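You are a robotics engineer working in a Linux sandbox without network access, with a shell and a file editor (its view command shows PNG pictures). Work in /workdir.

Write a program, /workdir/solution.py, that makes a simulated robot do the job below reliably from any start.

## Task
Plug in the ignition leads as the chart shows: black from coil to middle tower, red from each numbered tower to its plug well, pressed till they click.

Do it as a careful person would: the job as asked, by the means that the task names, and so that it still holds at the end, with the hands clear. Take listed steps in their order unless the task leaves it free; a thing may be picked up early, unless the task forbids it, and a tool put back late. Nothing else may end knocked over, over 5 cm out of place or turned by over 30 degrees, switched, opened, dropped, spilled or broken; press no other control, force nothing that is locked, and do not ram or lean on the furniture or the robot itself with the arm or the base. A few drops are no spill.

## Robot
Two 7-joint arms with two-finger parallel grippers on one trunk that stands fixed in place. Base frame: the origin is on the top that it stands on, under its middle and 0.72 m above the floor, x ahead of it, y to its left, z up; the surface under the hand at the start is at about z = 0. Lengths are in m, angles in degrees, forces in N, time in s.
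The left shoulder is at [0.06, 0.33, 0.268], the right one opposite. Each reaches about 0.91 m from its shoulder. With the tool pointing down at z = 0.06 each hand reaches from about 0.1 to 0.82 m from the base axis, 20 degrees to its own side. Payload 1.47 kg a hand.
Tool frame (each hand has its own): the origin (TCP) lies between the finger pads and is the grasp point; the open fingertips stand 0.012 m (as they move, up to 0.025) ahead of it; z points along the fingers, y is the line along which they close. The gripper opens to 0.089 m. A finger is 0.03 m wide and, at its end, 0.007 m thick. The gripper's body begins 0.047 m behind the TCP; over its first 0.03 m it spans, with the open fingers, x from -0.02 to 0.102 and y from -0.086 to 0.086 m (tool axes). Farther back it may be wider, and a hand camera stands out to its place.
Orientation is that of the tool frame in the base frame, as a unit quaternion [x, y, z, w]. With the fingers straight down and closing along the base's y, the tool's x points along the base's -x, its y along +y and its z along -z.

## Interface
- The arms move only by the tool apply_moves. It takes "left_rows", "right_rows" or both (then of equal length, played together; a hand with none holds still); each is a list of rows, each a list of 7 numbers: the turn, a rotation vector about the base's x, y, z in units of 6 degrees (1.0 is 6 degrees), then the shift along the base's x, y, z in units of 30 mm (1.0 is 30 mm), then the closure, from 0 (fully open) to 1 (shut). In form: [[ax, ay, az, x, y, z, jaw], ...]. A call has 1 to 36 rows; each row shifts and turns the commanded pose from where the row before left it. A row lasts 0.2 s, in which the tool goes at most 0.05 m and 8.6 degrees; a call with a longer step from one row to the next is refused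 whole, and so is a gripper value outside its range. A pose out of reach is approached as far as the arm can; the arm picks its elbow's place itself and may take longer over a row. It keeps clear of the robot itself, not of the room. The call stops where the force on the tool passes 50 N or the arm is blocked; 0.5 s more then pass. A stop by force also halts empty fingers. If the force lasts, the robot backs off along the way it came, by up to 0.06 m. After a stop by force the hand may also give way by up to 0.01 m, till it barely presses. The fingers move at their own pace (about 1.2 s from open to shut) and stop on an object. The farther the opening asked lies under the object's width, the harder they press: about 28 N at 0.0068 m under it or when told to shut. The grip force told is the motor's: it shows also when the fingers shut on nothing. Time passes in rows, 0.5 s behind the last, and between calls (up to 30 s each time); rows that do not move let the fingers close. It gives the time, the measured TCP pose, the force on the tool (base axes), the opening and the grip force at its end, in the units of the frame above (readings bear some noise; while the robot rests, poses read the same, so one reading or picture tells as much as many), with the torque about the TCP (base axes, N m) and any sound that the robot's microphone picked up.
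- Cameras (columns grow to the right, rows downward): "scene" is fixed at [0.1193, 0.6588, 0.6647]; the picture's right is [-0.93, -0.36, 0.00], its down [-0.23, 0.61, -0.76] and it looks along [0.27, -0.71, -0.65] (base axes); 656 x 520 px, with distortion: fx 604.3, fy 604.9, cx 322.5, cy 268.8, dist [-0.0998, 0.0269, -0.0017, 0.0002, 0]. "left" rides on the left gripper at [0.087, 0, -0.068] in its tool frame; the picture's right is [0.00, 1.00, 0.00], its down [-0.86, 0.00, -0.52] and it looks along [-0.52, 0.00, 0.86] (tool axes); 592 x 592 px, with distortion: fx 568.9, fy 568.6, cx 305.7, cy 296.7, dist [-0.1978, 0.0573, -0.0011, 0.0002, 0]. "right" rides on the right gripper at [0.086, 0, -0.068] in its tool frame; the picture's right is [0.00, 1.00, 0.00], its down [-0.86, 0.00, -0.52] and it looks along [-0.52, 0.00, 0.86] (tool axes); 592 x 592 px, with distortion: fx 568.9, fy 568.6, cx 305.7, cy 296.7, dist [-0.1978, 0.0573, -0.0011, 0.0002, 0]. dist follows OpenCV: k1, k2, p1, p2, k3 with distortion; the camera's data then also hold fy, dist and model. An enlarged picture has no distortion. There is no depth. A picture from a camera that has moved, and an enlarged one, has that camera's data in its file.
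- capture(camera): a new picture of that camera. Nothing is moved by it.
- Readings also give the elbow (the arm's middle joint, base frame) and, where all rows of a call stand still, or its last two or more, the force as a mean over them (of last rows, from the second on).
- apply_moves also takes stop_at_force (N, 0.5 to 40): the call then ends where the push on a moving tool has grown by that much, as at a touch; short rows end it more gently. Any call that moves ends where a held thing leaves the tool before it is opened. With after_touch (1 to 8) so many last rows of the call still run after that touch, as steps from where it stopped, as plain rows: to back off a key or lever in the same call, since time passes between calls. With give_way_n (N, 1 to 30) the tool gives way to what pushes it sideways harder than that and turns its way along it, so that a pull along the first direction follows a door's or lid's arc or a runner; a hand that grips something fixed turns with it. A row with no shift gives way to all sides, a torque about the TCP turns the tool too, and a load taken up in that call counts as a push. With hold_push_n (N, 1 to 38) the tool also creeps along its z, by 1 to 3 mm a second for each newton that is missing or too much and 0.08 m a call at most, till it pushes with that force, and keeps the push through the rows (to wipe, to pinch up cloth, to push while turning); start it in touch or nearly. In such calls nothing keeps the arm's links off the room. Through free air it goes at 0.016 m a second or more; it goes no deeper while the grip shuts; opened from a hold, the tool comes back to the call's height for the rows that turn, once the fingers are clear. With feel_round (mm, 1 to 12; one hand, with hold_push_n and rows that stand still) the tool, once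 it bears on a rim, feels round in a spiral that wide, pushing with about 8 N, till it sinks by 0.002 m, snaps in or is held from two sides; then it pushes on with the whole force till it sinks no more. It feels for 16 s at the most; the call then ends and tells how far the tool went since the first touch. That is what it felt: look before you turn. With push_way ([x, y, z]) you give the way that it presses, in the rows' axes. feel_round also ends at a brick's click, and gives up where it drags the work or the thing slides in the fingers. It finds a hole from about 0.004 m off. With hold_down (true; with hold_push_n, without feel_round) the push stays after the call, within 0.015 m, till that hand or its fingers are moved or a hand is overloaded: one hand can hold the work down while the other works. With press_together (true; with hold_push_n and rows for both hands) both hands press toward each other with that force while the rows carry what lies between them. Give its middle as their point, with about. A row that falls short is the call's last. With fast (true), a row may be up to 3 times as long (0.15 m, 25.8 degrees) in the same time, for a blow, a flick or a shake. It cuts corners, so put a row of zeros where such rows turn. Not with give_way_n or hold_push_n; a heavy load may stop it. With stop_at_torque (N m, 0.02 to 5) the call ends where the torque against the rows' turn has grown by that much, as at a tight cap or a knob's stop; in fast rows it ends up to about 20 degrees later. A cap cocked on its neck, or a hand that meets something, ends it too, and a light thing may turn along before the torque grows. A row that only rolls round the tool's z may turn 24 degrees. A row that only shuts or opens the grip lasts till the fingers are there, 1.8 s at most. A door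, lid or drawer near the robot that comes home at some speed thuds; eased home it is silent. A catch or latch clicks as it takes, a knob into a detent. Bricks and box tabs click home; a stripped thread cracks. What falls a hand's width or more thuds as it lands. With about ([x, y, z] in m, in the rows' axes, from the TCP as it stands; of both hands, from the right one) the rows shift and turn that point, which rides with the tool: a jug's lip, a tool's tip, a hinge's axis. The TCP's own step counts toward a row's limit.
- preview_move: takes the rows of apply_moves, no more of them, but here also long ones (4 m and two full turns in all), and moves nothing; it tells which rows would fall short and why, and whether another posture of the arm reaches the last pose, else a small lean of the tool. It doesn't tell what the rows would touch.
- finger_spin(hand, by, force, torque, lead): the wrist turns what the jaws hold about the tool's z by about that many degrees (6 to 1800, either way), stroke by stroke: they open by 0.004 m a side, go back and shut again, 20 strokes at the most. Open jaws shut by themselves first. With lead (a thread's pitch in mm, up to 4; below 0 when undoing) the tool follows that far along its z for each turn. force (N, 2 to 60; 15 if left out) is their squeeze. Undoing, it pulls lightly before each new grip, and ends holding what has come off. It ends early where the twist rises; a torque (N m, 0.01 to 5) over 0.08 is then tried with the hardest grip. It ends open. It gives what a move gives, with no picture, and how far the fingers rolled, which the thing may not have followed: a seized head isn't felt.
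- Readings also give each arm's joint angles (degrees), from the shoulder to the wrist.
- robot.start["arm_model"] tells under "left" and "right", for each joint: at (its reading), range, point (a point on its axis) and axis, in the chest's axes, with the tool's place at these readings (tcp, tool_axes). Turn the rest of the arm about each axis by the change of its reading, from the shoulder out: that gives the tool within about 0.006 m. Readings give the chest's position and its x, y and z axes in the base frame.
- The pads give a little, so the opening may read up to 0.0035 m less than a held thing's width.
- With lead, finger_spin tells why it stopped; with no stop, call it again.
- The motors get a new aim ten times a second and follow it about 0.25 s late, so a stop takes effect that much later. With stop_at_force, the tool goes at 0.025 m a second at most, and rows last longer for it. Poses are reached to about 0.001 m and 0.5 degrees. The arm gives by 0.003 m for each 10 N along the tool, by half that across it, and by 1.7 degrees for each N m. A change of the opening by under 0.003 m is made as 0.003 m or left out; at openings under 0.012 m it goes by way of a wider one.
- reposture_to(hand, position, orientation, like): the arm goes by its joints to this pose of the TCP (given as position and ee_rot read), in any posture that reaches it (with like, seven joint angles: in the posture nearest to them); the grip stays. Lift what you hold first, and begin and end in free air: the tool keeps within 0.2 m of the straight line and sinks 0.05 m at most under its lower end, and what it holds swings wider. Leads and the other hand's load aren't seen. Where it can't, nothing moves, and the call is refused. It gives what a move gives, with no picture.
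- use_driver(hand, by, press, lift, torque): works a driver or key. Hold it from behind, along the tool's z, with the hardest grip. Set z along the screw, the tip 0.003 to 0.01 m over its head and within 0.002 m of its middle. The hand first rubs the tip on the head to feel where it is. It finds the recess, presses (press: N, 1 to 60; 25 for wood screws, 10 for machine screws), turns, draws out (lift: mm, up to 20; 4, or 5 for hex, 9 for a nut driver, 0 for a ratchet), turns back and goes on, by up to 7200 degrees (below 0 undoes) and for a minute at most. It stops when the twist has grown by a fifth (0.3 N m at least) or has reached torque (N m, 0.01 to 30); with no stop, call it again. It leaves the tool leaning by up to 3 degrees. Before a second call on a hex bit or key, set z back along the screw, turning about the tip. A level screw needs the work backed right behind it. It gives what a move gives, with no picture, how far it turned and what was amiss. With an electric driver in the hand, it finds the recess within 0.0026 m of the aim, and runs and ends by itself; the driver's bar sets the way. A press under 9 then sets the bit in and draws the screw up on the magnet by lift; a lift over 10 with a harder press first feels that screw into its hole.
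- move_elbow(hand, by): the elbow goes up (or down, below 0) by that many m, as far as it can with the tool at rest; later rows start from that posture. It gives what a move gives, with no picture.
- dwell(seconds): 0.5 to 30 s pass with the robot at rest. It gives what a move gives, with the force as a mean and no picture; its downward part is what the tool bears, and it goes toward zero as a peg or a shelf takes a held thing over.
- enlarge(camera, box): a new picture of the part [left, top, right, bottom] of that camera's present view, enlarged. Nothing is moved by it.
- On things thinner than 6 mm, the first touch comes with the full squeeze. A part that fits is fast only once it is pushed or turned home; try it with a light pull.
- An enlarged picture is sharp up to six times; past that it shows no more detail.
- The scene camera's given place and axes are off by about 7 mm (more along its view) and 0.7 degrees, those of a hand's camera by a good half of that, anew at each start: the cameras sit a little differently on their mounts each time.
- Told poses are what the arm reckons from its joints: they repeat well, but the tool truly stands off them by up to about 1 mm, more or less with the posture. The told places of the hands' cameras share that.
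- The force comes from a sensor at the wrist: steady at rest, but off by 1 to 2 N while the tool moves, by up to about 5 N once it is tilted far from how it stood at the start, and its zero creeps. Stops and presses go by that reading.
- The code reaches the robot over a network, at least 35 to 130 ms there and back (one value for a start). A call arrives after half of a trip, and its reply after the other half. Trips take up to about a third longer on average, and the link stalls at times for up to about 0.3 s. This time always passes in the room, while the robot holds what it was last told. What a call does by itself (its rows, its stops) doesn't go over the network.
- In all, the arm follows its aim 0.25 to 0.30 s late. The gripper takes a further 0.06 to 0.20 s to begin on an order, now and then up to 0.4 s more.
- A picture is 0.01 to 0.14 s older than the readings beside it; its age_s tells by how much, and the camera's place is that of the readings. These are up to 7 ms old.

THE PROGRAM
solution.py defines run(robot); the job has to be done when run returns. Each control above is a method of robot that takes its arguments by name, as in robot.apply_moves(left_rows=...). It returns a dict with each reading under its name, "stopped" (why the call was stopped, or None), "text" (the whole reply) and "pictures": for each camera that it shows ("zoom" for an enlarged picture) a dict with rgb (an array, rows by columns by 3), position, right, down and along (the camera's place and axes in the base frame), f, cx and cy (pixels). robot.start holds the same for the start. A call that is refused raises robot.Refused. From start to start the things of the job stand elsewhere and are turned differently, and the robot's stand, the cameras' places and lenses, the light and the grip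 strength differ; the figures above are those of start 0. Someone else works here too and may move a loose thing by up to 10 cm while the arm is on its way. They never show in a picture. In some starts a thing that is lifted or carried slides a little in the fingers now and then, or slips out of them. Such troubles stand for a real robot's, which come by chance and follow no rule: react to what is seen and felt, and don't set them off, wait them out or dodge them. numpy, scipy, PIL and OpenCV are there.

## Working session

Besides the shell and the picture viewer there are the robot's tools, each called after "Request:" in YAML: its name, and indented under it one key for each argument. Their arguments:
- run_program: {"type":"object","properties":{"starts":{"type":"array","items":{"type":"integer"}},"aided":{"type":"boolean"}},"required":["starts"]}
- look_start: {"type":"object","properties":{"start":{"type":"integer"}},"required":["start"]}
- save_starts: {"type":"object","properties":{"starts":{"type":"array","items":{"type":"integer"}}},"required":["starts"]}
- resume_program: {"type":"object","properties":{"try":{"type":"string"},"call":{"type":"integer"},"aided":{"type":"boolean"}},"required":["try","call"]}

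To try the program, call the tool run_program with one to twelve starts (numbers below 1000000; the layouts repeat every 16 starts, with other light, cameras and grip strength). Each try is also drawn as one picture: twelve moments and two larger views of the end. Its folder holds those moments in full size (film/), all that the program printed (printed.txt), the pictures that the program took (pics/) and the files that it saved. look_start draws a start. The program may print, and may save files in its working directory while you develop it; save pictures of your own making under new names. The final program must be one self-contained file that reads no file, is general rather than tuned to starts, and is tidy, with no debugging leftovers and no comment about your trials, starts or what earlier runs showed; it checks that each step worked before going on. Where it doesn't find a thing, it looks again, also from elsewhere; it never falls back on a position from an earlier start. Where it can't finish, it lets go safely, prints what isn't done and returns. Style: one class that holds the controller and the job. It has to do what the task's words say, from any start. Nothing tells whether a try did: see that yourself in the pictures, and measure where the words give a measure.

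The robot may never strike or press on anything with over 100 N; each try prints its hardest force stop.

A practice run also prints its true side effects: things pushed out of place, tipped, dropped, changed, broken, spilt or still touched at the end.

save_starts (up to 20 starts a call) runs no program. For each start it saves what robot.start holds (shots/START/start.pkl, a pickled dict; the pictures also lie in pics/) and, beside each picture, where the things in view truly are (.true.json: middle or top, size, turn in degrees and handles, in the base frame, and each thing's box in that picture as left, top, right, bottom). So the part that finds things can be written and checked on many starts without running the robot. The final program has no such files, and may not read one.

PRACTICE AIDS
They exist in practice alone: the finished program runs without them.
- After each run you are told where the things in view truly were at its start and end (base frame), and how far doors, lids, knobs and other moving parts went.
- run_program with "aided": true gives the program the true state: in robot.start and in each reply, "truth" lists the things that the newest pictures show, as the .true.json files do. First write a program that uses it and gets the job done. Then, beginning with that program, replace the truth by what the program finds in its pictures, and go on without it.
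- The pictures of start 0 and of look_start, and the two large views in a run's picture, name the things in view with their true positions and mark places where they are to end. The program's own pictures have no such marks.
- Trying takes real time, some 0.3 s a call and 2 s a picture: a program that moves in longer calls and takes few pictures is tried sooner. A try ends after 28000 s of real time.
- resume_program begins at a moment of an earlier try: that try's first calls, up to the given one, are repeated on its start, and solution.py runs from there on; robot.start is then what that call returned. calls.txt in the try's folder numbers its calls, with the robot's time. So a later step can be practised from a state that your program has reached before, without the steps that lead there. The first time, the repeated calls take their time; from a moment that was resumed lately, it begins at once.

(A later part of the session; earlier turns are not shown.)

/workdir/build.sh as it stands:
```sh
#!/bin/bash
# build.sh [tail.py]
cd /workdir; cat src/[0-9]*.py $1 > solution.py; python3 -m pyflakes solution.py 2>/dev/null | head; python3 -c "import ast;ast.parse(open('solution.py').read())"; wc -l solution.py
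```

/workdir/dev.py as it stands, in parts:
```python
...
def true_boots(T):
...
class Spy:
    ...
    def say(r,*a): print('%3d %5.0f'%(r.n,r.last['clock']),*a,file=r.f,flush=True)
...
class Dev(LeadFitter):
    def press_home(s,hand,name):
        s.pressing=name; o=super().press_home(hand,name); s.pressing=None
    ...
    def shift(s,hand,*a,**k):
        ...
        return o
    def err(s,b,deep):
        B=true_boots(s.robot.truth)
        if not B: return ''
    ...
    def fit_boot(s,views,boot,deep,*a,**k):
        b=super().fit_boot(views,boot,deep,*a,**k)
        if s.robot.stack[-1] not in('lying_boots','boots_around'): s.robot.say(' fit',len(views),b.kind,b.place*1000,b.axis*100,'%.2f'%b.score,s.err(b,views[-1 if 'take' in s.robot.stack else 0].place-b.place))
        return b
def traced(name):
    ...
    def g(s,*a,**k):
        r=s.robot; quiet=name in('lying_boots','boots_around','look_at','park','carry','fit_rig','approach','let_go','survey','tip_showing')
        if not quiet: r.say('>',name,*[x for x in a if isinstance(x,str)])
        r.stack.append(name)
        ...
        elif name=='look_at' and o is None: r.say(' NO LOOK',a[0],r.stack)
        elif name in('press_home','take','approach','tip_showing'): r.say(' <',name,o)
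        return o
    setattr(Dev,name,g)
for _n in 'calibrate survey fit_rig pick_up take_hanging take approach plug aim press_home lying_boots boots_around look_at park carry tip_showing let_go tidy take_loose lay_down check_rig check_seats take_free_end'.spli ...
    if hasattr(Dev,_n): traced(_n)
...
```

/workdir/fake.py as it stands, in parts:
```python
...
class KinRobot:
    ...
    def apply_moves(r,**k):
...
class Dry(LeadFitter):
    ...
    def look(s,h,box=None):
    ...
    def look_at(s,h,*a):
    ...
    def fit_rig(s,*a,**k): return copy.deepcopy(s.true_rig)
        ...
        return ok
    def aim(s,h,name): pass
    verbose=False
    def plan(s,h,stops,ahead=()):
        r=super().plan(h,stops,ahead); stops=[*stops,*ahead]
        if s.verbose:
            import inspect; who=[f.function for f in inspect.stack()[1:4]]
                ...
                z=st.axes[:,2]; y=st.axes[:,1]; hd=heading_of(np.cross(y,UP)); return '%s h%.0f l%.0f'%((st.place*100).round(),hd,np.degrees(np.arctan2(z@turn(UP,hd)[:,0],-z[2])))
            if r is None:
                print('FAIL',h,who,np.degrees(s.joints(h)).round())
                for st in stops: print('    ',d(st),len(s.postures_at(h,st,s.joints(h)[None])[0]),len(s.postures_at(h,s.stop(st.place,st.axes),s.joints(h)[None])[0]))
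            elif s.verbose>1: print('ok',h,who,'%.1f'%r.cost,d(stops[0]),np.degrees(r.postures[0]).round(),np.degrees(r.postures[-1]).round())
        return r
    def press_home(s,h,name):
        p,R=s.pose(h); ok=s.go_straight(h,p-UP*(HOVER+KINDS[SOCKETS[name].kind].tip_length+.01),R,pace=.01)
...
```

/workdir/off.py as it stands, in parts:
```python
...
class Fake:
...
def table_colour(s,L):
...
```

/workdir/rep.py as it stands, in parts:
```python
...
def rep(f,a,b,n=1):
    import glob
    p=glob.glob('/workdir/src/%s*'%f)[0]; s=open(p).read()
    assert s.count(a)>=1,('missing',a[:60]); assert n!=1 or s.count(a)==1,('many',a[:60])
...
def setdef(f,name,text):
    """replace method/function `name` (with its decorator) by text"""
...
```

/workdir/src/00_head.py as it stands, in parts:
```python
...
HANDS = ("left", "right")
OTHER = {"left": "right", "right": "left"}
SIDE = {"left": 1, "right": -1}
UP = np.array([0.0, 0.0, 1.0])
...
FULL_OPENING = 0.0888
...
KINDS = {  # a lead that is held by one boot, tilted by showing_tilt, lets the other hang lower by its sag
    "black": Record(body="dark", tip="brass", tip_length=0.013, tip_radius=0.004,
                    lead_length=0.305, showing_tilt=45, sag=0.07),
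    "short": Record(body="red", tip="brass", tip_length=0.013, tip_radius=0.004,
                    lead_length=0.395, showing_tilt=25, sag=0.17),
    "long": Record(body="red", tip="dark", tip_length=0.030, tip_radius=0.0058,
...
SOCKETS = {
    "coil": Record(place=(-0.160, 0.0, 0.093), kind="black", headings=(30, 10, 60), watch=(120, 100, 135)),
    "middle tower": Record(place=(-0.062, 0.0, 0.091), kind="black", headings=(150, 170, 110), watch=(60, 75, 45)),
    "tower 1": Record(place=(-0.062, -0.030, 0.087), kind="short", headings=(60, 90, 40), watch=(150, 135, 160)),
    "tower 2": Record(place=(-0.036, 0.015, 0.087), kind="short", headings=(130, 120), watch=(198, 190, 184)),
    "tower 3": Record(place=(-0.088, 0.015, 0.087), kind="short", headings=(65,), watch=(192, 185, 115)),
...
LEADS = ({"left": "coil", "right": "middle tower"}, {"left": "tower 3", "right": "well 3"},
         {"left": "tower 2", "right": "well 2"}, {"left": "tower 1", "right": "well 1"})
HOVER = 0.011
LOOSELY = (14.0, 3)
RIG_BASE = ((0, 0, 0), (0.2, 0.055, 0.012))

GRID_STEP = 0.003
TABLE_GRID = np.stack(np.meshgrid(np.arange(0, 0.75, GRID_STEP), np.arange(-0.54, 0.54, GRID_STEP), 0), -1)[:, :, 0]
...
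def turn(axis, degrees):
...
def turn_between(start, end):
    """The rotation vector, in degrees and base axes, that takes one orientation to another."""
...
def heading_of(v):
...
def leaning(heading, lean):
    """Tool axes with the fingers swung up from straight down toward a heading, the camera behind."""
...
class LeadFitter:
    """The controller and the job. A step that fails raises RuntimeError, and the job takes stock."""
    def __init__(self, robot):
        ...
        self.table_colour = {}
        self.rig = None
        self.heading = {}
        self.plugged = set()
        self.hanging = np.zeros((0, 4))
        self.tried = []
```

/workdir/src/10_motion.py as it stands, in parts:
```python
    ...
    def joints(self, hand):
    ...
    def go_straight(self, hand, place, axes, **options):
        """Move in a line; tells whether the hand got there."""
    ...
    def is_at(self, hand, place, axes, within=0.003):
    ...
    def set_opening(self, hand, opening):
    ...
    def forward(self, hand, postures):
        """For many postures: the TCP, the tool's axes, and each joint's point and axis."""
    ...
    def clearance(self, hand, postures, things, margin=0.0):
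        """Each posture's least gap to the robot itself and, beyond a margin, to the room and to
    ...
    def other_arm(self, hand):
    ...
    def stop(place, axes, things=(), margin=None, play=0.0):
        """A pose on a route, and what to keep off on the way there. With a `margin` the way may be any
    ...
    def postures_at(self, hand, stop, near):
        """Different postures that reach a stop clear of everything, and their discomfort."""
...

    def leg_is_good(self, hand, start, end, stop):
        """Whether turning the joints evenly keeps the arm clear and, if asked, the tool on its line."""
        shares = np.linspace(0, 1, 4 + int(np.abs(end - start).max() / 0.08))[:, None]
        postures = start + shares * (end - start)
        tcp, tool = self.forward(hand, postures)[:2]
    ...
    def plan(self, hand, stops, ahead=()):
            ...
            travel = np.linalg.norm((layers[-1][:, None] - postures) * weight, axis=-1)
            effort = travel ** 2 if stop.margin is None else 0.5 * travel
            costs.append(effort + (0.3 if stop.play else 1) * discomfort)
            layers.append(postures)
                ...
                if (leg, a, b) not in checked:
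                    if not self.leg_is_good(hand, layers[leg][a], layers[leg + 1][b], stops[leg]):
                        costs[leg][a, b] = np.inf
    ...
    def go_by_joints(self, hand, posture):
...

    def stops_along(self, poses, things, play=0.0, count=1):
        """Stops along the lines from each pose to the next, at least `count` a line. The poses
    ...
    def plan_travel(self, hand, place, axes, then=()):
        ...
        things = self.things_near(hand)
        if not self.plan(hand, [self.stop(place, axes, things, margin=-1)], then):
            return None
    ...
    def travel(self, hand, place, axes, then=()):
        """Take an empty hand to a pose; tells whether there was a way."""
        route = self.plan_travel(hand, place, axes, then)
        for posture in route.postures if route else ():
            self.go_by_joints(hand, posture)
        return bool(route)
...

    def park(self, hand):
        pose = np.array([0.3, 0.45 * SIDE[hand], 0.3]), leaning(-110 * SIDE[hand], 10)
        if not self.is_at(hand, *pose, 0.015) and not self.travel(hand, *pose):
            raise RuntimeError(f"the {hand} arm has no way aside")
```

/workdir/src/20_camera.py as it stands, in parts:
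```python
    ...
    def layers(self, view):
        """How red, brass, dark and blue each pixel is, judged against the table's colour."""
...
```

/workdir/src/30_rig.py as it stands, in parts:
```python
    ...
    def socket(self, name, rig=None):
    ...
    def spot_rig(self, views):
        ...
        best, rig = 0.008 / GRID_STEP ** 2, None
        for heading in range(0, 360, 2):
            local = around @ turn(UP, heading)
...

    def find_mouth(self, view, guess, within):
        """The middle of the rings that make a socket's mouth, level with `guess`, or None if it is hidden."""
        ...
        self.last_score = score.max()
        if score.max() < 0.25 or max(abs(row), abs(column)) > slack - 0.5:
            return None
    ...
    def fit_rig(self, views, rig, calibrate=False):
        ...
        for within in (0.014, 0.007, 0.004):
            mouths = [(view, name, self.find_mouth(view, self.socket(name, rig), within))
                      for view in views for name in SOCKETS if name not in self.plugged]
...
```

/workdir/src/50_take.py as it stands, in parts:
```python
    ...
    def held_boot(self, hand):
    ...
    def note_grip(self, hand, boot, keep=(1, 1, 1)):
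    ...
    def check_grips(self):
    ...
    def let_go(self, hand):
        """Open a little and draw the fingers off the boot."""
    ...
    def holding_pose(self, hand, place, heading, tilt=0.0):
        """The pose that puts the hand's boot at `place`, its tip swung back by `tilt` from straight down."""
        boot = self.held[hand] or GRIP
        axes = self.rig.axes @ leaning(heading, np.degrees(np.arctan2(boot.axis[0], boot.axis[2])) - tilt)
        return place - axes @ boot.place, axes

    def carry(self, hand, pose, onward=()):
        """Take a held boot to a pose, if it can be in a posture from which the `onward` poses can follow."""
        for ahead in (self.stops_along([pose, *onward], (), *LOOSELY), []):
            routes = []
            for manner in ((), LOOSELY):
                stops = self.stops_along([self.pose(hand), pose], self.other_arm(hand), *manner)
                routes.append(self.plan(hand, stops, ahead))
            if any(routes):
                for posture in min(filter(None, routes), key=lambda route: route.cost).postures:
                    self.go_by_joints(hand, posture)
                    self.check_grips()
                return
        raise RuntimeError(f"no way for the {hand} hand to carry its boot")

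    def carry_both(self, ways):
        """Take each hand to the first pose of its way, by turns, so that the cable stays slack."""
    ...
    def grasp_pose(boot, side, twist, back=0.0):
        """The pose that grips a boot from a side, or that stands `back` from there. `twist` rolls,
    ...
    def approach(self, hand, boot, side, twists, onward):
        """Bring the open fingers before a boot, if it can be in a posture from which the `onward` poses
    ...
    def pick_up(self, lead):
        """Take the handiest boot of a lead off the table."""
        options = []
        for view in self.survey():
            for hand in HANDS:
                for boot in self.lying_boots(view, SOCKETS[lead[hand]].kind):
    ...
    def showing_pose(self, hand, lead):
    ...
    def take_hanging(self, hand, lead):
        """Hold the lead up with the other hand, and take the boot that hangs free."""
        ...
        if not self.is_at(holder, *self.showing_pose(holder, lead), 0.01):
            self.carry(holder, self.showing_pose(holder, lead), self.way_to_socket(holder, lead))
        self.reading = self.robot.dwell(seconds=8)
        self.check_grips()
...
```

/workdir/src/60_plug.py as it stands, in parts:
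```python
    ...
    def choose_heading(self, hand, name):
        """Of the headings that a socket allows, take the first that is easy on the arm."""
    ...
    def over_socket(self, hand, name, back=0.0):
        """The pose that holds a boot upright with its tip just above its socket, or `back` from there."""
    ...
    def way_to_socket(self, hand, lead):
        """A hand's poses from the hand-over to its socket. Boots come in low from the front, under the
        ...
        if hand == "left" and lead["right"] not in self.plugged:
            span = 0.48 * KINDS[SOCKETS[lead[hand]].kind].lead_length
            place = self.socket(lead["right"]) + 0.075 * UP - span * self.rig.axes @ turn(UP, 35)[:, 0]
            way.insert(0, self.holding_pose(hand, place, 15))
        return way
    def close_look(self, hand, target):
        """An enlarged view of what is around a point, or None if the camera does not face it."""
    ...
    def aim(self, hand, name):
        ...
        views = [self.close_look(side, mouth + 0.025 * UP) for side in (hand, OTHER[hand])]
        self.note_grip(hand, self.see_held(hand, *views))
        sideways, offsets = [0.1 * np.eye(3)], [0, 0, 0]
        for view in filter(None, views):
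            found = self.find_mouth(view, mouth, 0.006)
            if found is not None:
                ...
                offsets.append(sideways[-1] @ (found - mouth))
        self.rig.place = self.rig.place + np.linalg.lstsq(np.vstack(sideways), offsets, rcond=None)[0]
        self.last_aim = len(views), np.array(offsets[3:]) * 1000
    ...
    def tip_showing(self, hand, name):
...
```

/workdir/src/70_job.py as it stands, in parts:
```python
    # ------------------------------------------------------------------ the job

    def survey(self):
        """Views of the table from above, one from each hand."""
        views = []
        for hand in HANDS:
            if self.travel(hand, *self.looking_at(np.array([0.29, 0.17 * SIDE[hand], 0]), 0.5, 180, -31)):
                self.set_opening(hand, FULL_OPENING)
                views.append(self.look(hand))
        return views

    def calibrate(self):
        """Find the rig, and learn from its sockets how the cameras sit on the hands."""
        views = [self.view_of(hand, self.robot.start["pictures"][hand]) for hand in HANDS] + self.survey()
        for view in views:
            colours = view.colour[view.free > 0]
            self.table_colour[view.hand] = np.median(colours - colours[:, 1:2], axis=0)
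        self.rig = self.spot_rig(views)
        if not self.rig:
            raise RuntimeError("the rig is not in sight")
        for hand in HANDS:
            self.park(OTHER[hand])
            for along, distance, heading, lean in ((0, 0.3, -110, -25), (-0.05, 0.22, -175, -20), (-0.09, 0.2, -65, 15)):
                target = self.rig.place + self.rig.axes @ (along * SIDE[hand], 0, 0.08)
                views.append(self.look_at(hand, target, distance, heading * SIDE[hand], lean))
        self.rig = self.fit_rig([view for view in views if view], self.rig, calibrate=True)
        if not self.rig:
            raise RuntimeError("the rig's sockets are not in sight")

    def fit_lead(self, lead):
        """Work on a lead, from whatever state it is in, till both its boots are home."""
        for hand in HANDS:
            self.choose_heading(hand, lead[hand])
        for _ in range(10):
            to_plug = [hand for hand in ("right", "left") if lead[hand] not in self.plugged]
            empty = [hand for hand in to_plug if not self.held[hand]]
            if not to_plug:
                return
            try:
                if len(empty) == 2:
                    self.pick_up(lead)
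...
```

```bash
cd /workdir && cat > /tmp/e.py <<'EOF'
import sys; sys.path.insert(0,'/workdir')
from rep import *
rep('10','''        shares = np.linspace(0, 1, 4 + int(np.abs(end - start).max() / 0.08))[:, None]
''','''        if stop.margin == ANY_WAY:
            return True
        shares = np.linspace(0, 1, 4 + int(np.abs(end - start).max() / 0.08))[:, None]
''')
rep('10','margin=-1)','ANY_WAY)')
rep('00','LOOSELY = (14.0, 3)\n','LOOSELY = (14.0, 3)\nANY_WAY = -np.inf\nLOOKOUTS = ((0.29, 0.17, 0.5), (0.23, 0.24, 0.4), (0.27, 0.12, 0.4), (0.38, 0.26, 0.5))  # x, y, camera height\n')
rep('00','''        self.rig = None
''','''        self.rig = None
        self.rig_is_sure = False
        self.setbacks = 0
''')
rep('30','range(0, 360, 2)','range(-150, -29, 2)')
rep('30','def find_mouth(self, view, guess, within):','def find_mouth(self, view, guess, within, least=1.0):')
rep('30','score.max() < 0.25','score.max() < least')
rep('30','self.socket(name, rig), within))','self.socket(name, rig), within, 0.25))')
rep('60','''        self.note_grip(hand, self.see_held(hand, *views))
''','''        self.note_grip(hand, self.see_held(hand, *views))
''')
rep('60','self.find_mouth(view, mouth, 0.006)','self.find_mouth(view, mouth, 0.007)')
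rep('60','''        self.rig.place = self.rig.place + np''','''        if len(sideways) == 1:
            self.rig_is_sure = False
            raise RuntimeError(f"the {name} is not where it was")
        self.rig.place = self.rig.place + np''')
setdef('60','press_home','''
    def tip_offset(self, hand, name):
        boot = self.held_boot(hand)
        return boot.place + KINDS[boot.kind].tip_length * boot.axis - self.socket(name)

    def enter(self, hand, name):
        """Lower the boot's tip into the mouth, feeling for it if need be; tells whether it is in."""
        self.shift(hand, -(HOVER + 0.005) * UP, pace=0.002, stop_at_force=8)
        if self.tip_offset(hand, name)[2] > -0.002:
            self.reading = self.robot.apply_moves(**{hand + "_rows": [[0] * 6 + [1]] * 2}, hold_push_n=10,
                                                  feel_round=3.5, push_way=[0, 0, -1])
        tip = self.tip_offset(hand, name)
        return tip[2] < -0.002 and np.linalg.norm(tip[:2]) < 0.008

    def press(self, hand, name, rest, limit):
        """Press with up to `limit` newtons, giving way sideways, and ease off; tells whether it clicked."""
        upright = self.pose(hand)[1]

        def push(by):
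            sideways = np.clip(0.00025 * (self.force(hand) - rest), -0.002, 0.002) * [1, 1, 0]
            self.shift(hand, sideways - by * UP, turn_between(self.pose(hand)[1], upright), pace=0.001)
            return (self.force(hand) - rest)[2]

        clicked, force = False, 0.0
        for _ in range(30):
            to_go = self.tip_offset(hand, name)[2] + KINDS[SOCKETS[name].kind].tip_length
            if clicked or force > limit or to_go < -0.004:
                break
            force = push(min(np.clip(to_go - 0.008, 0.003, 0.005), 0.0004 * (limit + 2 - force)))
            clicked = any(sound in str(self.reading.get("heard")) for sound in ("snap", "click"))
        for _ in range(8):
            if force < 5:
                break
            force = push(-min(0.00035 * force, 0.005))
        return clicked

    def press_home(self, hand, name, rest):
        """Press a boot that stands in its socket till it clicks, taking a fresh, square grip on it
        whenever it stalls; tells whether it is home."""
        if self.press(hand, name, rest, 32):
            return True
        for higher in (0.0, 0.003):
            self.set_opening(hand, 0.023)
            shoulder = self.socket(name) + self.tip_showing(hand, name) * UP
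            boot = Record(kind=SOCKETS[name].kind, place=shoulder, axis=-UP)
            place, axes = self.grasp_pose(boot, -self.rig.axes @ turn(UP, self.heading[name])[:, 0], (0, 0, 0))
            self.go_straight(hand, place + higher * UP, axes, pace=0.002, stop_at_force=8)
            self.set_opening(hand, 0)
            self.note_grip(hand, boot)
            self.check_grips()
            if self.press(hand, name, rest, 44):
                return True
        return self.tip_showing(hand, name) < 0.001
''')
setdef('60','plug','''
    def watch(self, hand, name):
        """Set an empty hand's camera where it sees a socket from the side."""
        for heading in SOCKETS[name].watch:
            for distance, lean in ((0.28, 38), (0.38, 38), (0.46, 38), (0.3, 28), (0.42, 28)):
                pose = self.looking_at(self.socket(name), distance, heading_of(self.rig.axes[:, 0]) + heading, lean)
                if self.travel(hand, *pose):
                    return

    def bring_to_socket(self, hand, lead):
        name, other = lead[hand], OTHER[hand]
        if self.held[other]:
            self.carry_both({side: self.way_to_socket(side, lead) for side in HANDS})
        else:
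            self.park(other)
            self.carry(hand, self.over_socket(hand, name, 0.04), [self.over_socket(hand, name)])
        if not self.go_straight(hand, *self.over_socket(hand, name), pace=0.005, stop_at_force=10):
            raise RuntimeError(f"the {hand} hand did not get to the {name}")

    def plug(self, hand, lead):
        name = lead[hand]
        if not self.is_at(hand, *self.over_socket(hand, name), 0.02):
            self.bring_to_socket(hand, lead)
        if not self.held[OTHER[hand]]:
            self.watch(OTHER[hand], name)
        self.check_grips()
        self.aim(hand, name)
        rest = self.force(hand)
        if not (self.enter(hand, name) and self.press_home(hand, name, rest)):
            self.shift(hand, (HOVER - self.tip_offset(hand, name)[2]) * UP, pace=0.002)
            raise RuntimeError(f"the boot did not go into the {name}")
        self.plugged.add(name)
        self.let_go(hand)
''')
rep('10','''        """Take an empty hand to a pose; tells whether there was a way."""
''','''        """Take an empty hand to a pose; tells whether there was a way."""
        if self.is_at(hand, place, axes, 0.015):
            return True
''')
setdef('10','park','''
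    def park(self, hand):
        if not self.travel(hand, np.array([0.3, 0.45 * SIDE[hand], 0.3]), leaning(-110 * SIDE[hand], 10)):
            raise RuntimeError(f"the {hand} arm has no way aside")
''')
rep('50','''        axes = self.rig.axes @ leaning(heading, np.degrees(np.arctan2(boot.axis[0], boot.axis[2])) - tilt)''',
'''        lean = np.clip(np.degrees(np.arctan2(boot.axis[0], boot.axis[2])), 25, 58)
        axes = self.rig.axes @ leaning(heading, lean - tilt)''')
rep('50','''        options = []
        for view in self.survey():
''','''        options, views = [], self.survey()
        self.check_rig(views)
        for view in views:
''')
s=open('/workdir/src/50_take.py').read().rstrip('\n')+'''

    def lay_down(self, lead):
        """Put what the hands hold on the table in front of the rig."""
        span = KINDS[SOCKETS[lead["left"]].kind].lead_length * (0.5 if lead["right"] in self.plugged else 0.85)
        ways = {hand: [self.holding_pose(hand, self.socket(lead["right"]) * [1, 1, 0]
                                         + self.rig.axes @ (along, -0.15, 0.09), 90 - 90 * SIDE[hand], 80)]
                for hand, along in zip(HANDS, (-span, 0)) if self.held[hand]}
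        if len(ways) == 2:
            self.carry_both(ways)
        for hand, (pose,) in ways.items():
            if len(ways) == 1:
                self.carry(hand, pose)
            self.shift(hand, -0.08 * UP, pace=0.005, stop_at_force=5)
            self.let_go(hand)
'''
open('/workdir/src/50_take.py','w').write(s)
open('/workdir/src/70_job.py','w').write('''
    # ------------------------------------------------------------------ the job

    def survey(self):
        """Views of the table from above, one from each empty hand; from elsewhere after each setback."""
        x, y, height = LOOKOUTS[self.setbacks % len(LOOKOUTS)]
        views = []
        for hand in HANDS:
            pose = self.looking_at(np.array([x, y * SIDE[hand], 0]), height, 180, -31)
            if self.setbacks and not self.held[OTHER[hand]]:
                self.park(OTHER[hand])
            if not self.held[hand] and self.travel(hand, *pose):
                self.set_opening(hand, FULL_OPENING)
                views.append(self.look(hand))
        return views

    def find_rig(self):
        """Find the rig. While all its sockets are open, they also tell how the cameras sit on the hands."""
        views = self.survey()
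        for view in views:
            colours = view.colour[view.free > 0]
            self.table_colour.setdefault(view.hand, np.median(colours - colours[:, 1:2], axis=0))
        self.rig = self.spot_rig(views) or self.rig
        if not self.rig:
            raise RuntimeError("the rig is not in sight")
        empty = [hand for hand in HANDS if not self.held[hand]]
        for hand in empty:
            if OTHER[hand] in empty:
                self.park(OTHER[hand])
            for along, distance, heading, lean in RIG_VIEWS:
                target = self.rig.place + self.rig.axes @ (along * SIDE[hand], 0, 0.08)
                views.append(self.look_at(hand, target, distance, heading * SIDE[hand], lean))
        rig = self.fit_rig(list(filter(None, views)), self.rig, calibrate=not self.plugged)
        if not rig:
            raise RuntimeError("the rig's sockets are not in sight")
        self.rig, self.rig_is_sure = rig, True

    def check_rig(self, views):
        rig = self.spot_rig(views)
        if rig and max(np.linalg.norm(self.socket(name, rig) - self.socket(name)) for name in SOCKETS) > 0.018:
            self.rig_is_sure = False
            raise RuntimeError("the rig has moved")

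    def check_sockets(self):
        """Strike off the sockets that are seen to be open."""
        self.survey()
        for lead in LEADS:
            for hand, name in lead.items():
                view = self.close_look(hand, self.socket(name))
                if view and self.find_mouth(view, self.socket(name), 0.004) is not None:
                    self.plugged.discard(name)

    def next_step(self, lead):
        """Do what comes next for a lead, whatever state it is in."""
        to_plug = [hand for hand in ("right", "left") if lead[hand] not in self.plugged]
        empty = [hand for hand in to_plug if not self.held[hand]]
        if not self.rig_is_sure:
            if len(to_plug) == 2 and len(empty) < 2:
                self.lay_down(lead)
            self.find_rig()
        elif len(empty) == 2:
            for hand in HANDS:
                self.choose_heading(hand, lead[hand])
            self.pick_up(lead)
        elif empty:
            self.take_hanging(empty[0], lead)
        else:
            self.plug(to_plug[0], lead)

    def attempt(self, step, *arguments):
        try:
            step(*arguments)
        except (RuntimeError, self.robot.Refused) as trouble:
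            self.setbacks += 1
            print(f"Setback: {trouble}.")
        self.hanging = np.zeros((0, 4))

    def fit_lead(self, lead):
        """Work on a lead till both its boots are home, or else put it down."""
        self.setbacks = 0
        while not self.plugged.issuperset(lead.values()) and self.setbacks < MOST_SETBACKS:
            self.attempt(self.next_step, lead)
        if any(self.held.values()):
            self.attempt(self.lay_down, lead)
        for hand in HANDS[::-1]:
            if self.held[hand]:
                self.let_go(hand)
            self.attempt(self.park, hand)

    def run(self):
        for _ in range(2):
            for lead in LEADS:
                self.fit_lead(lead)
            self.setbacks = 0
            if self.rig:
                self.attempt(self.check_sockets)
            if len(self.plugged) == len(SOCKETS):
                print("All leads are plugged in.")
                return
        print("Not plugged in:", ", ".join(name for name in SOCKETS if name not in self.plugged))


def run(robot):
    LeadFitter(robot).run()
''')
rep('00','ANY_WAY = -np.inf\n','ANY_WAY = -np.inf\nMOST_SETBACKS = 8\nRIG_VIEWS = ((0, 0.3, -110, -25), (-0.05, 0.22, -175, -20), (-0.09, 0.2, -65, 15))  # along, distance, heading, lean\n')
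s=open('/workdir/dev.py').read()
a=s.index('    def press_home(s,hand,name):'); b=s.index('    def err(s,b,deep):')
s=s[:a]+"""    def press_home(s,hand,name,rest):
        o=super().press_home(hand,name,rest)
        if s.robot.truth:
            t=s.tip_showing(hand,name)
            s.robot.say(' seat',name,'tip %.1f'%(t*1000),[(b.place-s.socket(name))*1000 for b in true_boots(s.robot.truth) if np.linalg.norm(b.place-s.socket(name))<.02])
        return o
    def fit_lead(s,lead):
        super().fit_lead(lead)
        assert s.plugged.issuperset(lead.values()),'lead failed'
    def spot_rig(s,views):
        o=super().spot_rig(views)
        if s.rig: s.robot.say(' spot_rig off',o and '%.1f'%(1000*max(np.linalg.norm(s.socket(n,o)-s.socket(n)) for n in SOCKETS)))
        return o
    def see_held(s,hand,own,side):
        b=super().see_held(hand,own,side); s.robot.say(' held',s.scores[-3:],s.err(b,own.place-b.place)); return b
    scores=[]
"""+s[b:]
s=s.replace("        if s.robot.stack[-1] not in('lying_boots','boots_around'):","        s.scores.append(round(float(b.score),2))\n        if s.robot.stack[-1] not in('lying_boots','boots_around','aim'):")
s=s.replace("'press_home','take','approach','tip_showing')","'press_home','take','approach','enter','press')").replace("'calibrate survey","'find_rig enter press watch bring_to_socket check_sockets unplug survey")
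s=s.replace("'survey','tip_showing')","'survey','tip_showing','press','check_rig','watch','bring_to_socket','enter')")
open('/workdir/dev.py','w').write(s)
s=open('/workdir/fake.py').read()
s=s.replace("    def press_home(s,h,name):","""    def enter(s,h,name): return True
    def check_sockets(s): s.survey()
    def looking_at(s,*a): s.la=a[1:]; return super().looking_at(*a)
    def watch(s,h,name): super().watch(h,name); s.notes.append('(%.0f/%.0f/%.0f%s)'%(s.la[0]*100,s.la[1]-heading_of(s.rig.axes[:,0]),s.la[2],'' if s.is_at(h,*s.looking_at(s.socket(name),*s.la),.02) else '!!'))
    def press_home(s,h,name,rest):""")
s=s.replace("    def aim(s,h,name): pass","    def aim(s,h,name): pass\n    def approach(s,*a):\n        t=super().approach(*a)\n        if t and t[2]: s.notes.append('tw%d'%t[2])\n        return t")
open('/workdir/fake.py','w').write(s)
EOF
python3 /tmp/e.py && cat fall.sh && time bash fall.sh
```

```text
(OMP_NUM_THREADS=1 OPENBLAS_NUM_THREADS=1 python3 fake.py 0 1 2 3 4 5 6 7 > f1.txt 2>&1 & OMP_NUM_THREADS=1 OPENBLAS_NUM_THREADS=1 python3 fake.py 8 9 10 11 12 13 14 15 >f2.txt 2>&1; wait; cat f1.txt f2.txt | uniq | cut -c1-200)
All leads are plugged in.
0 0 [0.42 0.06] -100 R l mr (28/120/38) cl R l w3 (38/192/38) t3 L r w2 (28/198/38) t2 L r w1 (28/150/38) t1 calls 214 31s
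All leads are plugged in.
1 0 [ 0.42 -0.01] -86 R l mr (28/120/38) cl R l w3 (38/192/38) t3 L r w2 (28/198/38) t2 tw-18 L r w1 (28/150/38) t1 calls 214 26s
Setback: the left arm has no way aside.
All leads are plugged in.
2 0 [ 0.4  -0.04] -90 R l mr (28/120/38) cl R l w3 (38/192/38) t3 L r w2 (28/198/38) t2 L r w1 (28/150/38) t1 calls 202 29s
All leads are plugged in.
3 0 [0.41 0.02] -92 R l mr (28/120/38) cl R l w3 (38/192/38) t3 L r w2 (28/198/38) t2 tw-4 L r w1 (28/150/38) t1 calls 205 26s
Setback: the right hand did not get down to the boot.
Setback: no way for the left hand to carry its boot.
Traceback (most recent call last):
  File "/workdir/fake.py", line 80, in <module>
    try: s.run()
         ~~~~~^^
  File "all", line 1161, in run
  File "all", line 1150, in fit_lead
  File "all", line 1140, in attempt
  File "all", line 1134, in next_step
  File "all", line 876, in take_hanging
  File "all", line 717, in held_boot
AttributeError: 'NoneType' object has no attribute 'kind'
All leads are plugged in.
8 0 [0.4  0.01] -97 R l mr (28/120/38) cl R l w3 (38/192/38) t3 L r w2 (28/198/38) t2 L r w1 (28/150/38) t1 calls 201 27s
All leads are plugged in.
9 0 [ 0.45 -0.04] -81 R l mr (28/120/38) cl L r w3 (38/192/38) t3 R l w2 (28/198/38) t2 tw10 R l w1 (28/150/38) t1 calls 216 29s
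All leads are plugged in.
10 0 [0.42 0.02] -75 R l mr (28/120/38) cl L r w3 (38/192/38) t3 R l w2 (28/198/38) t2 R l w1 (28/150/38) t1 calls 208 34s
All leads are plugged in.
11 0 [0.4  0.03] -80 R l mr (28/120/38) cl R l w3 (38/192/38) t3 R l w2 (28/198/38) t2 R l w1 (28/150/38) t1 calls 223 32s
Setback: no way for the left hand to carry its boot.
Setback: no way for the right hand to carry its boot.
Setback: no boot of the lead lies where a hand can take it.
Not plugged in: tower 1, well 1
12 0 [0.42 0.09] -84 R l mr (28/120/38) cl R l w3 (38/192/38) t3 R l w2 (28/198/38) t2 L r calls 255 47s
All leads are plugged in.
13 0 [0.41 0.14] -78 R l mr (28/120/38) cl R l w3 (38/192/38) t3 R l w2 (28/198/38) t2 tw4 R l w1 (28/150/38) t1 calls 225 30s
All leads are plugged in.
14 0 [ 0.43 -0.02] -100 R l mr (28/120/38) cl L r w3 (38/192/38) t3 L r w2 (28/198/38) t2 R l w1 (28/150/38) t1 calls 203 26s
All leads are plugged in.
15 0 [ 0.42 -0.01] -96 R l mr (28/120/38) cl R l w3 (38/192/38) t3 L r w2 (28/198/38) t2 L r w1 (28/150/38) t1 calls 202 28s
real	4m11.732s
user	6m42.035s
sys	0m1.006s
```

```bash
cd /workdir && export OMP_NUM_THREADS=1 OPENBLAS_NUM_THREADS=1; (V=2 python3 fake.py 4 > f1.txt 2>&1 & V=2 python3 fake.py 12 > f2.txt 2>&1; wait); grep -B22 -m1 "no way for the left" f1.txt | cut -c1-210 | tr -s ' '; echo; grep -B6 -m1 "did not get down" f1.txt | cut -c1-210| tr -s ' '; echo; grep -B20 -m1 "no way for the left" f2.txt | cut -c1-210| tr -s ' '; python3 -c "
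from off import *
s=LeadFitter(Fake(0)); print(np.degrees(s.arms['left'].low),np.degrees(s.arms['left'].high))"
```

```text
FAIL left ['carry', 'bring_to_socket', 'plug'] [ -8. -33. 68. 151. 105. 39. 78.]
 [30. -9. 16.] h-42 l45 62 60
 [ 32. -12. 15.] h-3 l45 31 29
 [ 35. -15. 14.] h35 l45 20 16
 [ 36. -14. 14.] h35 l45 56 17
 [ 37. -13. 14.] h35 l45 81 20
 [ 38. -12. 14.] h35 l45 18 19
FAIL left ['carry', 'bring_to_socket', 'plug'] [ -8. -33. 68. 151. 105. 39. 78.]
 [30. -9. 16.] h-42 l45 100 69
 [ 32. -12. 15.] h-3 l45 73 29
 [ 35. -15. 14.] h35 l45 17 18
 [ 36. -14. 14.] h35 l45 71 21
 [ 37. -13. 14.] h35 l45 70 22
 [ 38. -12. 14.] h35 l45 18 21
FAIL left ['carry', 'bring_to_socket', 'plug'] [ -8. -33. 68. 151. 105. 39. 78.]
 [30. -9. 16.] h-42 l45 58 64
 [ 32. -12. 15.] h-3 l45 26 28
 [ 35. -15. 14.] h35 l45 16 21
FAIL left ['carry', 'bring_to_socket', 'plug'] [ -8. -33. 68. 151. 105. 39. 78.]
 [30. -9. 16.] h-42 l45 114 59
 [ 32. -12. 15.] h-3 l45 79 27
 [ 35. -15. 14.] h35 l45 19 19
Setback: no way for the left hand to carry its boot.

ok right ['plan_travel', 'travel', 'survey'] 1.0 [ 25. -17. 40.] h180 l-31 [ 51. -61. 7. 142. -19. 81. 55.] [ 51. -61. 7. 142. -19. 81. 55.]
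ok right ['plan_travel', 'travel', 'survey'] 1.0 [ 25. -17. 40.] h180 l-31 [ 57. -60. 4. 141. -23. 83. 59.] [ 57. -60. 4. 141. -23. 83. 59.]
ok left ['plan_travel', 'travel', 'park'] 0.5 [30. 45. 30.] h-110 l10 [ 8. -42. -29. 135. -10. 89. 57.] [ 8. -42. -29. 135. -10. 89. 57.]
ok left ['plan_travel', 'travel', 'park'] 0.5 [30. 45. 30.] h-110 l10 [ 6. -41. -27. 135. -9. 88. 56.] [ 6. -41. -27. 135. -9. 88. 56.]
ok right ['plan_travel', 'approach', 'approach'] 8.8 [ 13. -19. 8.] h97 l-45 [ 4. -29. 82. 155. 12. 74. 148.] [ 4. -29. 82. 155. 12. 74. 148.]
ok right ['plan_travel', 'approach', 'approach'] 10.2 [ 13. -19. 8.] h97 l-45 [ 34. -8. 48. 155. -7. 73. 167.] [ 34. -8. 48. 155. -7. 73. 167.]
Setback: the right hand did not get down to the boot.

[-175. -116. -175.   -3. -175.  -95. -175.] [175. 118. 175. 181. 175. 178. 175.]
```

```bash
cd /workdir && cat > /tmp/e.py <<'EOF'
import sys; sys.path.insert(0,'/workdir')
from rep import *
setdef('10','leg_is_good','''
    def keeps_line(self, hand, starts, ends):
        """For pairs of postures: whether turning the joints evenly keeps the tool near its line."""
        (first, first_axes), (last, last_axes) = self.forward(hand, starts)[:2], self.forward(hand, ends)[:2]
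        good = np.abs(starts[:, None, :4] - ends[:, :4]).max(-1) < 1.2
        for share in (0.5, 0.25, 0.75):
            a, b = np.nonzero(good)
            if len(a):
                tcp, tool = self.forward(hand, starts[a] + share * (ends[b] - starts[a]))[:2]
                off = tcp - first[a] - share * (last[b] - first[a])
                swing = turn_between(first_axes[a], tool) - share * turn_between(first_axes[a], last_axes[b])
                good[a, b] = ((np.linalg.norm(off, axis=1) < 0.02 + 0.2 * np.linalg.norm(last[b] - first[a], axis=1))
                              & (np.linalg.norm(swing, axis=1) < 18))
        return good

    def leg_is_clear(self, hand, start, end, stop):
        """Whether turning the joints evenly keeps the arm clear, by a margin that grows from both ends."""
        if stop.margin == ANY_WAY:
            return True
        postures = np.linspace(start, end, 4 + int(np.abs(end - start).max() / 0.08))
        tcp = self.forward(hand, postures)[0]
        from_ends = np.linalg.norm(tcp - tcp[[0, -1], None], axis=-1, keepdims=True).min(0)
        gap = self.clearance(hand, postures, stop.things, np.minimum(0.25 * from_ends, stop.margin or 0))
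        return gap.min() >= min(0.0, gap[0] - 0.003)
''')
rep('10','self.leg_is_good(','self.leg_is_clear(')
rep('10','''            effort = travel ** 2 if stop.margin is None else 0.5 * travel
''','''            effort = 0.5 * travel
            if stop.margin is None:
                effort = np.where(self.keeps_line(hand, layers[-1], postures), travel ** 2, np.inf)
''')
setdef('50','carry','''
    def carry(self, hand, pose, onward=()):
        """Take a held boot to a pose, if it can be in a posture from which the `onward` poses can follow."""
        for ahead, manners in ((onward, (STRICTLY, LOOSELY)), (onward, (FREELY,)), ((), (STRICTLY, LOOSELY, FREELY))):
            routes = [self.plan(hand, self.stops_along([self.pose(hand), pose], self.other_arm(hand), *manner),
                                self.stops_along([pose, *ahead], (), *LOOSELY)) for manner in manners]
            if any(routes):
                for posture in min(filter(None, routes), key=lambda route: route.cost).postures:
                    self.go_by_joints(hand, posture)
                    self.check_grips()
                return
        raise RuntimeError(f"no way for the {hand} hand to carry its boot")
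''')
rep('00','LOOSELY = (14.0, 3)\n','STRICTLY, LOOSELY, FREELY = (0, 1), (14, 3), (28, 5)  # play in degrees, least number of stops\n')
rep('10','def stops_along(self, poses, things, play=0.0, count=1):','def stops_along(self, poses, things, play, count):')
EOF
python3 /tmp/e.py; sed -i 's/| uniq |/| grep -v "^All leads" | uniq |/' fall.sh; sed -i "s/    def watch(s,h,name): super().watch(h,name); s.notes.append(.*/    def watch(s,h,name):\n        super().watch(h,name)\n        if abs(s.la[1]-heading_of(s.rig.axes[:,0])-SOCKETS[name].watch[0])>1: s.notes.append('watch%s'%np.round(s.la))/" fake.py; time bash fall.sh
```

```text
0 0 [0.42 0.06] -100 R l mr cl R l w3 t3 L r w2 t2 L r w1 t1 calls 213 48s
1 0 [ 0.42 -0.01] -86 R l mr cl R l w3 t3 L r w2 t2 tw-18 L r w1 t1 calls 214 40s
2 0 [ 0.4  -0.04] -90 R l mr cl R l w3 t3 R l w2 t2 L r w1 t1 calls 216 39s
3 0 [0.41 0.02] -92 R l mr cl R l w3 t3 L r w2 t2 tw-4 L r w1 t1 calls 205 38s
Setback: the right hand did not get down to the boot.
4 0 [ 0.38 -0.15] -95 R l mr cl R l w3 t3 L r w2 t2 L r w1 t1 calls 236 45s
5 0 [ 0.45 -0.04] -95 R l mr cl L r w3 t3 L r w2 t2 L r w1 t1 calls 208 42s
6 0 [0.41 0.02] -85 L r mr cl R l w3 t3 L r w2 t2 R l w1 t1 calls 207 41s
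Setback: no way for the left hand to carry its boot.
Setback: no way for the right hand to carry its boot.
Setback: no boot of the lead lies where a hand can take it.
Not plugged in: tower 1, well 1
7 0 [ 0.4  -0.01] -83 R l mr cl R l w3 t3 R l w2 t2 L r calls 240 55s
8 0 [0.4  0.01] -97 R l mr cl R l w3 t3 L r w2 t2 L r w1 t1 calls 201 41s
9 0 [ 0.45 -0.04] -81 R l mr cl L r w3 t3 R l w2 t2 tw10 R l w1 t1 calls 213 43s
10 0 [0.42 0.02] -75 R l mr cl L r w3 t3 R l w2 t2 R l w1 t1 calls 213 43s
11 0 [0.4  0.03] -80 R l mr cl L r w3 t3 R l w2 t2 R l w1 t1 calls 217 38s
12 0 [0.42 0.09] -84 R l mr cl R l w3 t3 R l w2 t2 R l w1 t1 calls 217 43s
13 0 [0.41 0.14] -78 R l mr cl R l w3 t3 R l w2 t2 tw4 R l w1 t1 calls 222 45s
14 0 [ 0.43 -0.02] -100 R l mr cl L r w3 t3 L r w2 t2 R l w1 t1 calls 202 39s
15 0 [ 0.42 -0.01] -96 R l mr cl R l w3 t3 L r w2 t2 L r w1 t1 calls 202 41s
real	5m47.979s
user	11m10.870s
sys	0m5.596s
```

```bash
cd /workdir && export OMP_NUM_THREADS=1 OPENBLAS_NUM_THREADS=1; V=2 python3 fake.py 7 > f1.txt 2>&1; grep -B200 -m1 "no way for the left" f1.txt | grep -v '^     ' | tail -22 | cut -c1-200 | tr -s ' '; grep -B8 -m1 "no way for the left" f1.txt | cut -c1-200 | tr -s ' '
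```

```text
(no output)
```

```bash
cd /workdir && export OMP_NUM_THREADS=1 OPENBLAS_NUM_THREADS=1; python3 - <<'EOF'
s=open('fake.py').read()
s=s.replace("            if r is None:\n                print('FAIL'","            if r is None:\n                keep=copy.deepcopy(s.random)\n                print('FAIL'").replace("            elif s.verbose>1","                s.random=keep\n            elif s.verbose>1")
open('fake.py','w').write(s)
EOF
V=2 python3 fake.py 7 > f1.txt 2>&1; grep -B200 -m1 "no way for the left" f1.txt | grep -v '^     ' | tail -16 | cut -c1-200 | tr -s ' '; grep -B6 -m1 "no way for the left" f1.txt | cut -c1-200 | tr -s ' '
```

```text
ok left ['carry', 'take_hanging', 'next_step'] 1.4 [28. 7. 22.] h-82 l-13 [ 56. -15. -2. 132. -6. 74. 154.] [ 45. -47. -6. 138. 9. 75. 136.]
ok left ['carry', 'take_hanging', 'next_step'] 1.2 [29. 6. 17.] h-81 l-23 [ 57. 12. -4. 112. -3. 93. 147.] [ 43. -47. -5. 138. 10. 75. 135.]
ok left ['carry', 'take_hanging', 'next_step'] 1.9 [29. 5. 14.] h-81 l-32 [ 81. 6. -31. 125. 3. 72. 162.] [ 59. -50. -15. 138. 0. 74. 145.]
ok right ['plan_travel', 'travel', 'look_at'] 0.3 [ 33. -16. 28.] h140 l15 [ 24. -27. -1. 133. 13. 81. 61.] [ 24. -27. -1. 133. 13. 81. 61.]
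ok right ['plan_travel', 'travel', 'look_at'] 0.3 [ 33. -16. 28.] h140 l15 [ 24. -27. -1. 133. 13. 81. 61.] [ 24. -27. -1. 133. 13. 81. 61.]
ok right ['plan_travel', 'approach', 'approach'] 3.0 [ 28. -17. 21.] h90 l30 [ -11. -15. 12. 144. -139. -57. -115.] [ -11. -15. 12. 144. -139. -57. -115.]
ok right ['plan_travel', 'approach', 'approach'] 3.8 [ 28. -17. 21.] h90 l30 [ -62. -29. 53. 148. -124. -72. -133.] [ -62. -29. 53. 148. -124. -72. -133.]
ok right ['plan_travel', 'approach', 'approach'] 3.9 [ 25. -16. 20.] h61 l33 [ 22. -42. 1. 158. -155. -36. -58.] [ 22. -42. 1. 158. -155. -36. -58.]
ok right ['plan_travel', 'approach', 'approach'] 6.4 [ 25. -16. 20.] h61 l33 [ -45. -63. 35. 167. -113. -74. -111.] [ -45. -63. 35. 167. -113. -74. -111.]
FAIL left ['carry', 'carry_both', 'bring_to_socket'] [ 43. -47. -5. 138. 10. 75. 135.]
FAIL left ['carry', 'carry_both', 'bring_to_socket'] [ 43. -47. -5. 138. 10. 75. 135.]
FAIL left ['carry', 'carry_both', 'bring_to_socket'] [ 43. -47. -5. 138. 10. 75. 135.]
FAIL left ['carry', 'carry_both', 'bring_to_socket'] [ 43. -47. -5. 138. 10. 75. 135.]
FAIL left ['carry', 'carry_both', 'bring_to_socket'] [ 43. -47. -5. 138. 10. 75. 135.]
FAIL left ['carry', 'carry_both', 'bring_to_socket'] [ 43. -47. -5. 138. 10. 75. 135.]
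Setback: no way for the left hand to carry its boot.
FAIL left ['carry', 'carry_both', 'bring_to_socket'] [ 43. -47. -5. 138. 10. 75. 135.]
 [27. 11. 33.] h-80 l25 123 43
 [27. 11. 29.] h-77 l30 111 43
 [27. 10. 25.] h-74 l35 95 49
 [27. 10. 21.] h-71 l40 89 41
 [27. 9. 17.] h-68 l45 35 37
Setback: no way for the left hand to carry its boot.
```

```bash
cd /workdir && cat > /tmp/e.py <<'EOF'
import sys; sys.path.insert(0,'/workdir')
from rep import *
setdef('60','choose_heading','''
    def easy_headings(self, hand, name):
        """The headings that a socket allows, those first that are easy on the arm."""
        costs = {}
        for rank, heading in enumerate(SOCKETS[name].headings):
            seat = self.stop(*self.holding_pose(hand, self.socket(name), heading))
            costs[heading] = 0.3 * rank + min(self.postures_at(hand, seat, self.joints(hand))[1], default=np.inf)
        return sorted(costs, key=costs.get)

    def choose_way(self, hand, lead, *first):
        """Settle on a way to the socket that the arm can follow from its posture, by the poses `first`."""
        waits = WAITING if hand == "left" and lead["right"] not in self.plugged else [self.waiting]
        choices = [(heading, waiting) for heading in self.easy_headings(hand, lead[hand]) for waiting in waits]
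        skip = self.dead_ends % len(choices)
        for self.heading[lead[hand]], self.waiting in choices[skip:] + choices[:skip + 1]:
            poses = [self.pose(hand), *first, *self.way_to_socket(hand, lead)]
            if self.plan(hand, self.stops_along(poses, (), *LOOSELY)):
                return
''')
rep('60','''            span = 0.48 * KINDS[SOCKETS[lead[hand]].kind].lead_length
            place = self.socket(lead["right"]) + 0.075 * UP - span * self.rig.axes @ turn(UP, 35)[:, 0]
            way.insert(0, self.holding_pose(hand, place, 15))''','''            span, (bearing, heading) = 0.48 * KINDS[SOCKETS[lead[hand]].kind].lead_length, self.waiting
            place = self.socket(lead["right"]) + 0.075 * UP - span * self.rig.axes @ turn(UP, bearing)[:, 0]
            way.insert(0, self.holding_pose(hand, place, heading))''')
rep('60','''        name, other = lead[hand], OTHER[hand]
        if self.held[other]:
''','''        name, other = lead[hand], OTHER[hand]
        self.choose_way(hand, lead)
        if self.held[other]:
            self.choose_way(other, lead)
''')
rep('50','''0.01):
            self.carry(holder,''','''0.01):
            self.choose_way(holder, lead, self.showing_pose(holder, lead))
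            self.carry(holder,''')
rep('50','''        raise RuntimeError(f"no way for the {hand} hand to carry''','''        self.dead_ends += 1
        raise RuntimeError(f"no way for the {hand} hand to carry''')
rep('70','self.choose_heading(hand, lead[hand])','self.heading[lead[hand]] = self.easy_headings(hand, lead[hand])[0]')
rep('70','''        self.setbacks = 0
        while''','''        self.setbacks, self.dead_ends, self.waiting = 0, 0, WAITING[0]
        while''')
rep('00','''        self.setbacks = 0
''','''        self.setbacks = 0
        self.dead_ends = 0
        self.waiting = WAITING[0]
''')
rep('00','HOVER = 0.011\n','WAITING = ((35, 15), (30, 48), (50, 32))  # from the waiting left hand: the right socket\'s bearing; its own heading\nHOVER = 0.011\n')
EOF
python3 /tmp/e.py; export OMP_NUM_THREADS=1 OPENBLAS_NUM_THREADS=1; (python3 fake.py 7 & python3 fake.py 12; wait); ./build.sh dev.py
cat > ev.sh <<'EOF'
#!/bin/bash
# compact event list of runs
for d in /workdir/runs/$1; do echo "== $(basename $d)"; python3 - $d <<'PY'
import sys,re
out=[]
for l in open(sys.argv[1]+'/log.txt'):
    l=re.sub(' +',' ',l.strip()); p=l.split(' ',2)
    if len(p)<3 or not p[0].isdigit():
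        if 'Error' in l: out.append('\n'+l)
        continue
    n,t=p[0],p[2]
    if t.startswith('> pick_up'): out.append('\n'+n+':pick')
    elif t.startswith('> take '): out.append(t[7].upper())
    elif t.startswith('< approach') and '(0, 0, 0)' not in t: out.append(t[11:].replace(' ',''))
    elif t.startswith('> aim'): out.append('|'+n+':'+t.split(' ',3)[3].replace('tower ','t').replace('well ','w').replace('middle tower','mid'))
    elif t.startswith('aim '):
        m=re.search(r'grip \[(.*?)\] piv (\S+)',t); g=[float(x) for x in m[1].split()]
        if abs(g[0])>2 or abs(g[1])>1.5 or not -2<g[2]<6 or abs(float(m[2]))>6: out.append('grip%s/%s'%(g,m[2]))
    elif t.startswith('held'):
        m=re.search(r'deep\) \[(.*?)\]',t)
        if m and 2<max(abs(float(x)) for x in m[1].split())<20: out.append('ERR['+m[1]+']')
        if min(eval(t[5:t.index(']')+1]))<.4: out.append(t[5:t.index(']')+1])
    elif 'since the first touch' in t: out.append('feel')
    elif t.startswith('< press '): out.append('click' if 'True' in t else 'stall')
    elif t.startswith('spot_rig off'):
        if 'None' in t or float(t.split()[-1])>10: out.append(t)
    elif t.startswith('REFUSED'): out.append(n+':REF'+t[t.index('['):t.index(']')+1].replace('. ',',').replace(' ','')+t.split('/')[-1])
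    elif t.startswith(('TROUBLE','NO LOOK','> find_rig','> lay_down','> unplug','> take_loose','> check')): out.append('<'+n+' '+t[:90]+'>')
    elif t.startswith('NOTE') and "['heard: snap']" not in t: out.append('<'+n+' '+t[5:130]+'>')
print(' '.join(out))
PY
done
EOF
chmod +x ev.sh
```

```text
All leads are plugged in.
7 0 [ 0.4  -0.01] -83 R l mr cl R l w3 t3 L r w2 t2 R l w1 t1 calls 202 49s
middle tower [-49. -29.  96. 144. 117.  39.  66.]
coil [ 84. -32. -66. 155. 153.  -2. -14.]
well 3 [-34. -14.  55. 161. 122.  32.  43.]
tower 3 [-38. -34.  94. 147. 153.   4.  77.]
well 2 [-44. -39.  97. 152. 154.  13.  77.]
tower 2 [ 74.  50. -13.  83. 146. -70. 129.]
well 1 [-46. -40. 104. 144. 157.   6.  79.]
tower 1 [-28. -37.  94. 149. 151.   3.  84.]
All leads are plugged in.
12 0 [0.42 0.09] -84 R l mr cl R l w3 t3 L r w2 t2 R l w1 t1 calls 214 51s
middle tower [ 86.  21. -32. 123. 116.  17.  63.]
coil [ -61.   11.   32.  156. -101.  -40. -158.]
well 3 [-56. -32.  94. 152. 132.  37.  62.]
tower 3 [-35. -27.  73. 157. 149.  14.  61.]
well 2 [ -70.  -24.  113.  136. -139.    5.   -6.]
tower 2 [ 41.  38.  22. 110. 118. -70. 148.]
well 1 [ 39.  29.  30. 136.  70. -49. 149.]
tower 1 [ 97.  11. -27. 158.  90. -38. 162.]
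1283 solution.py
```

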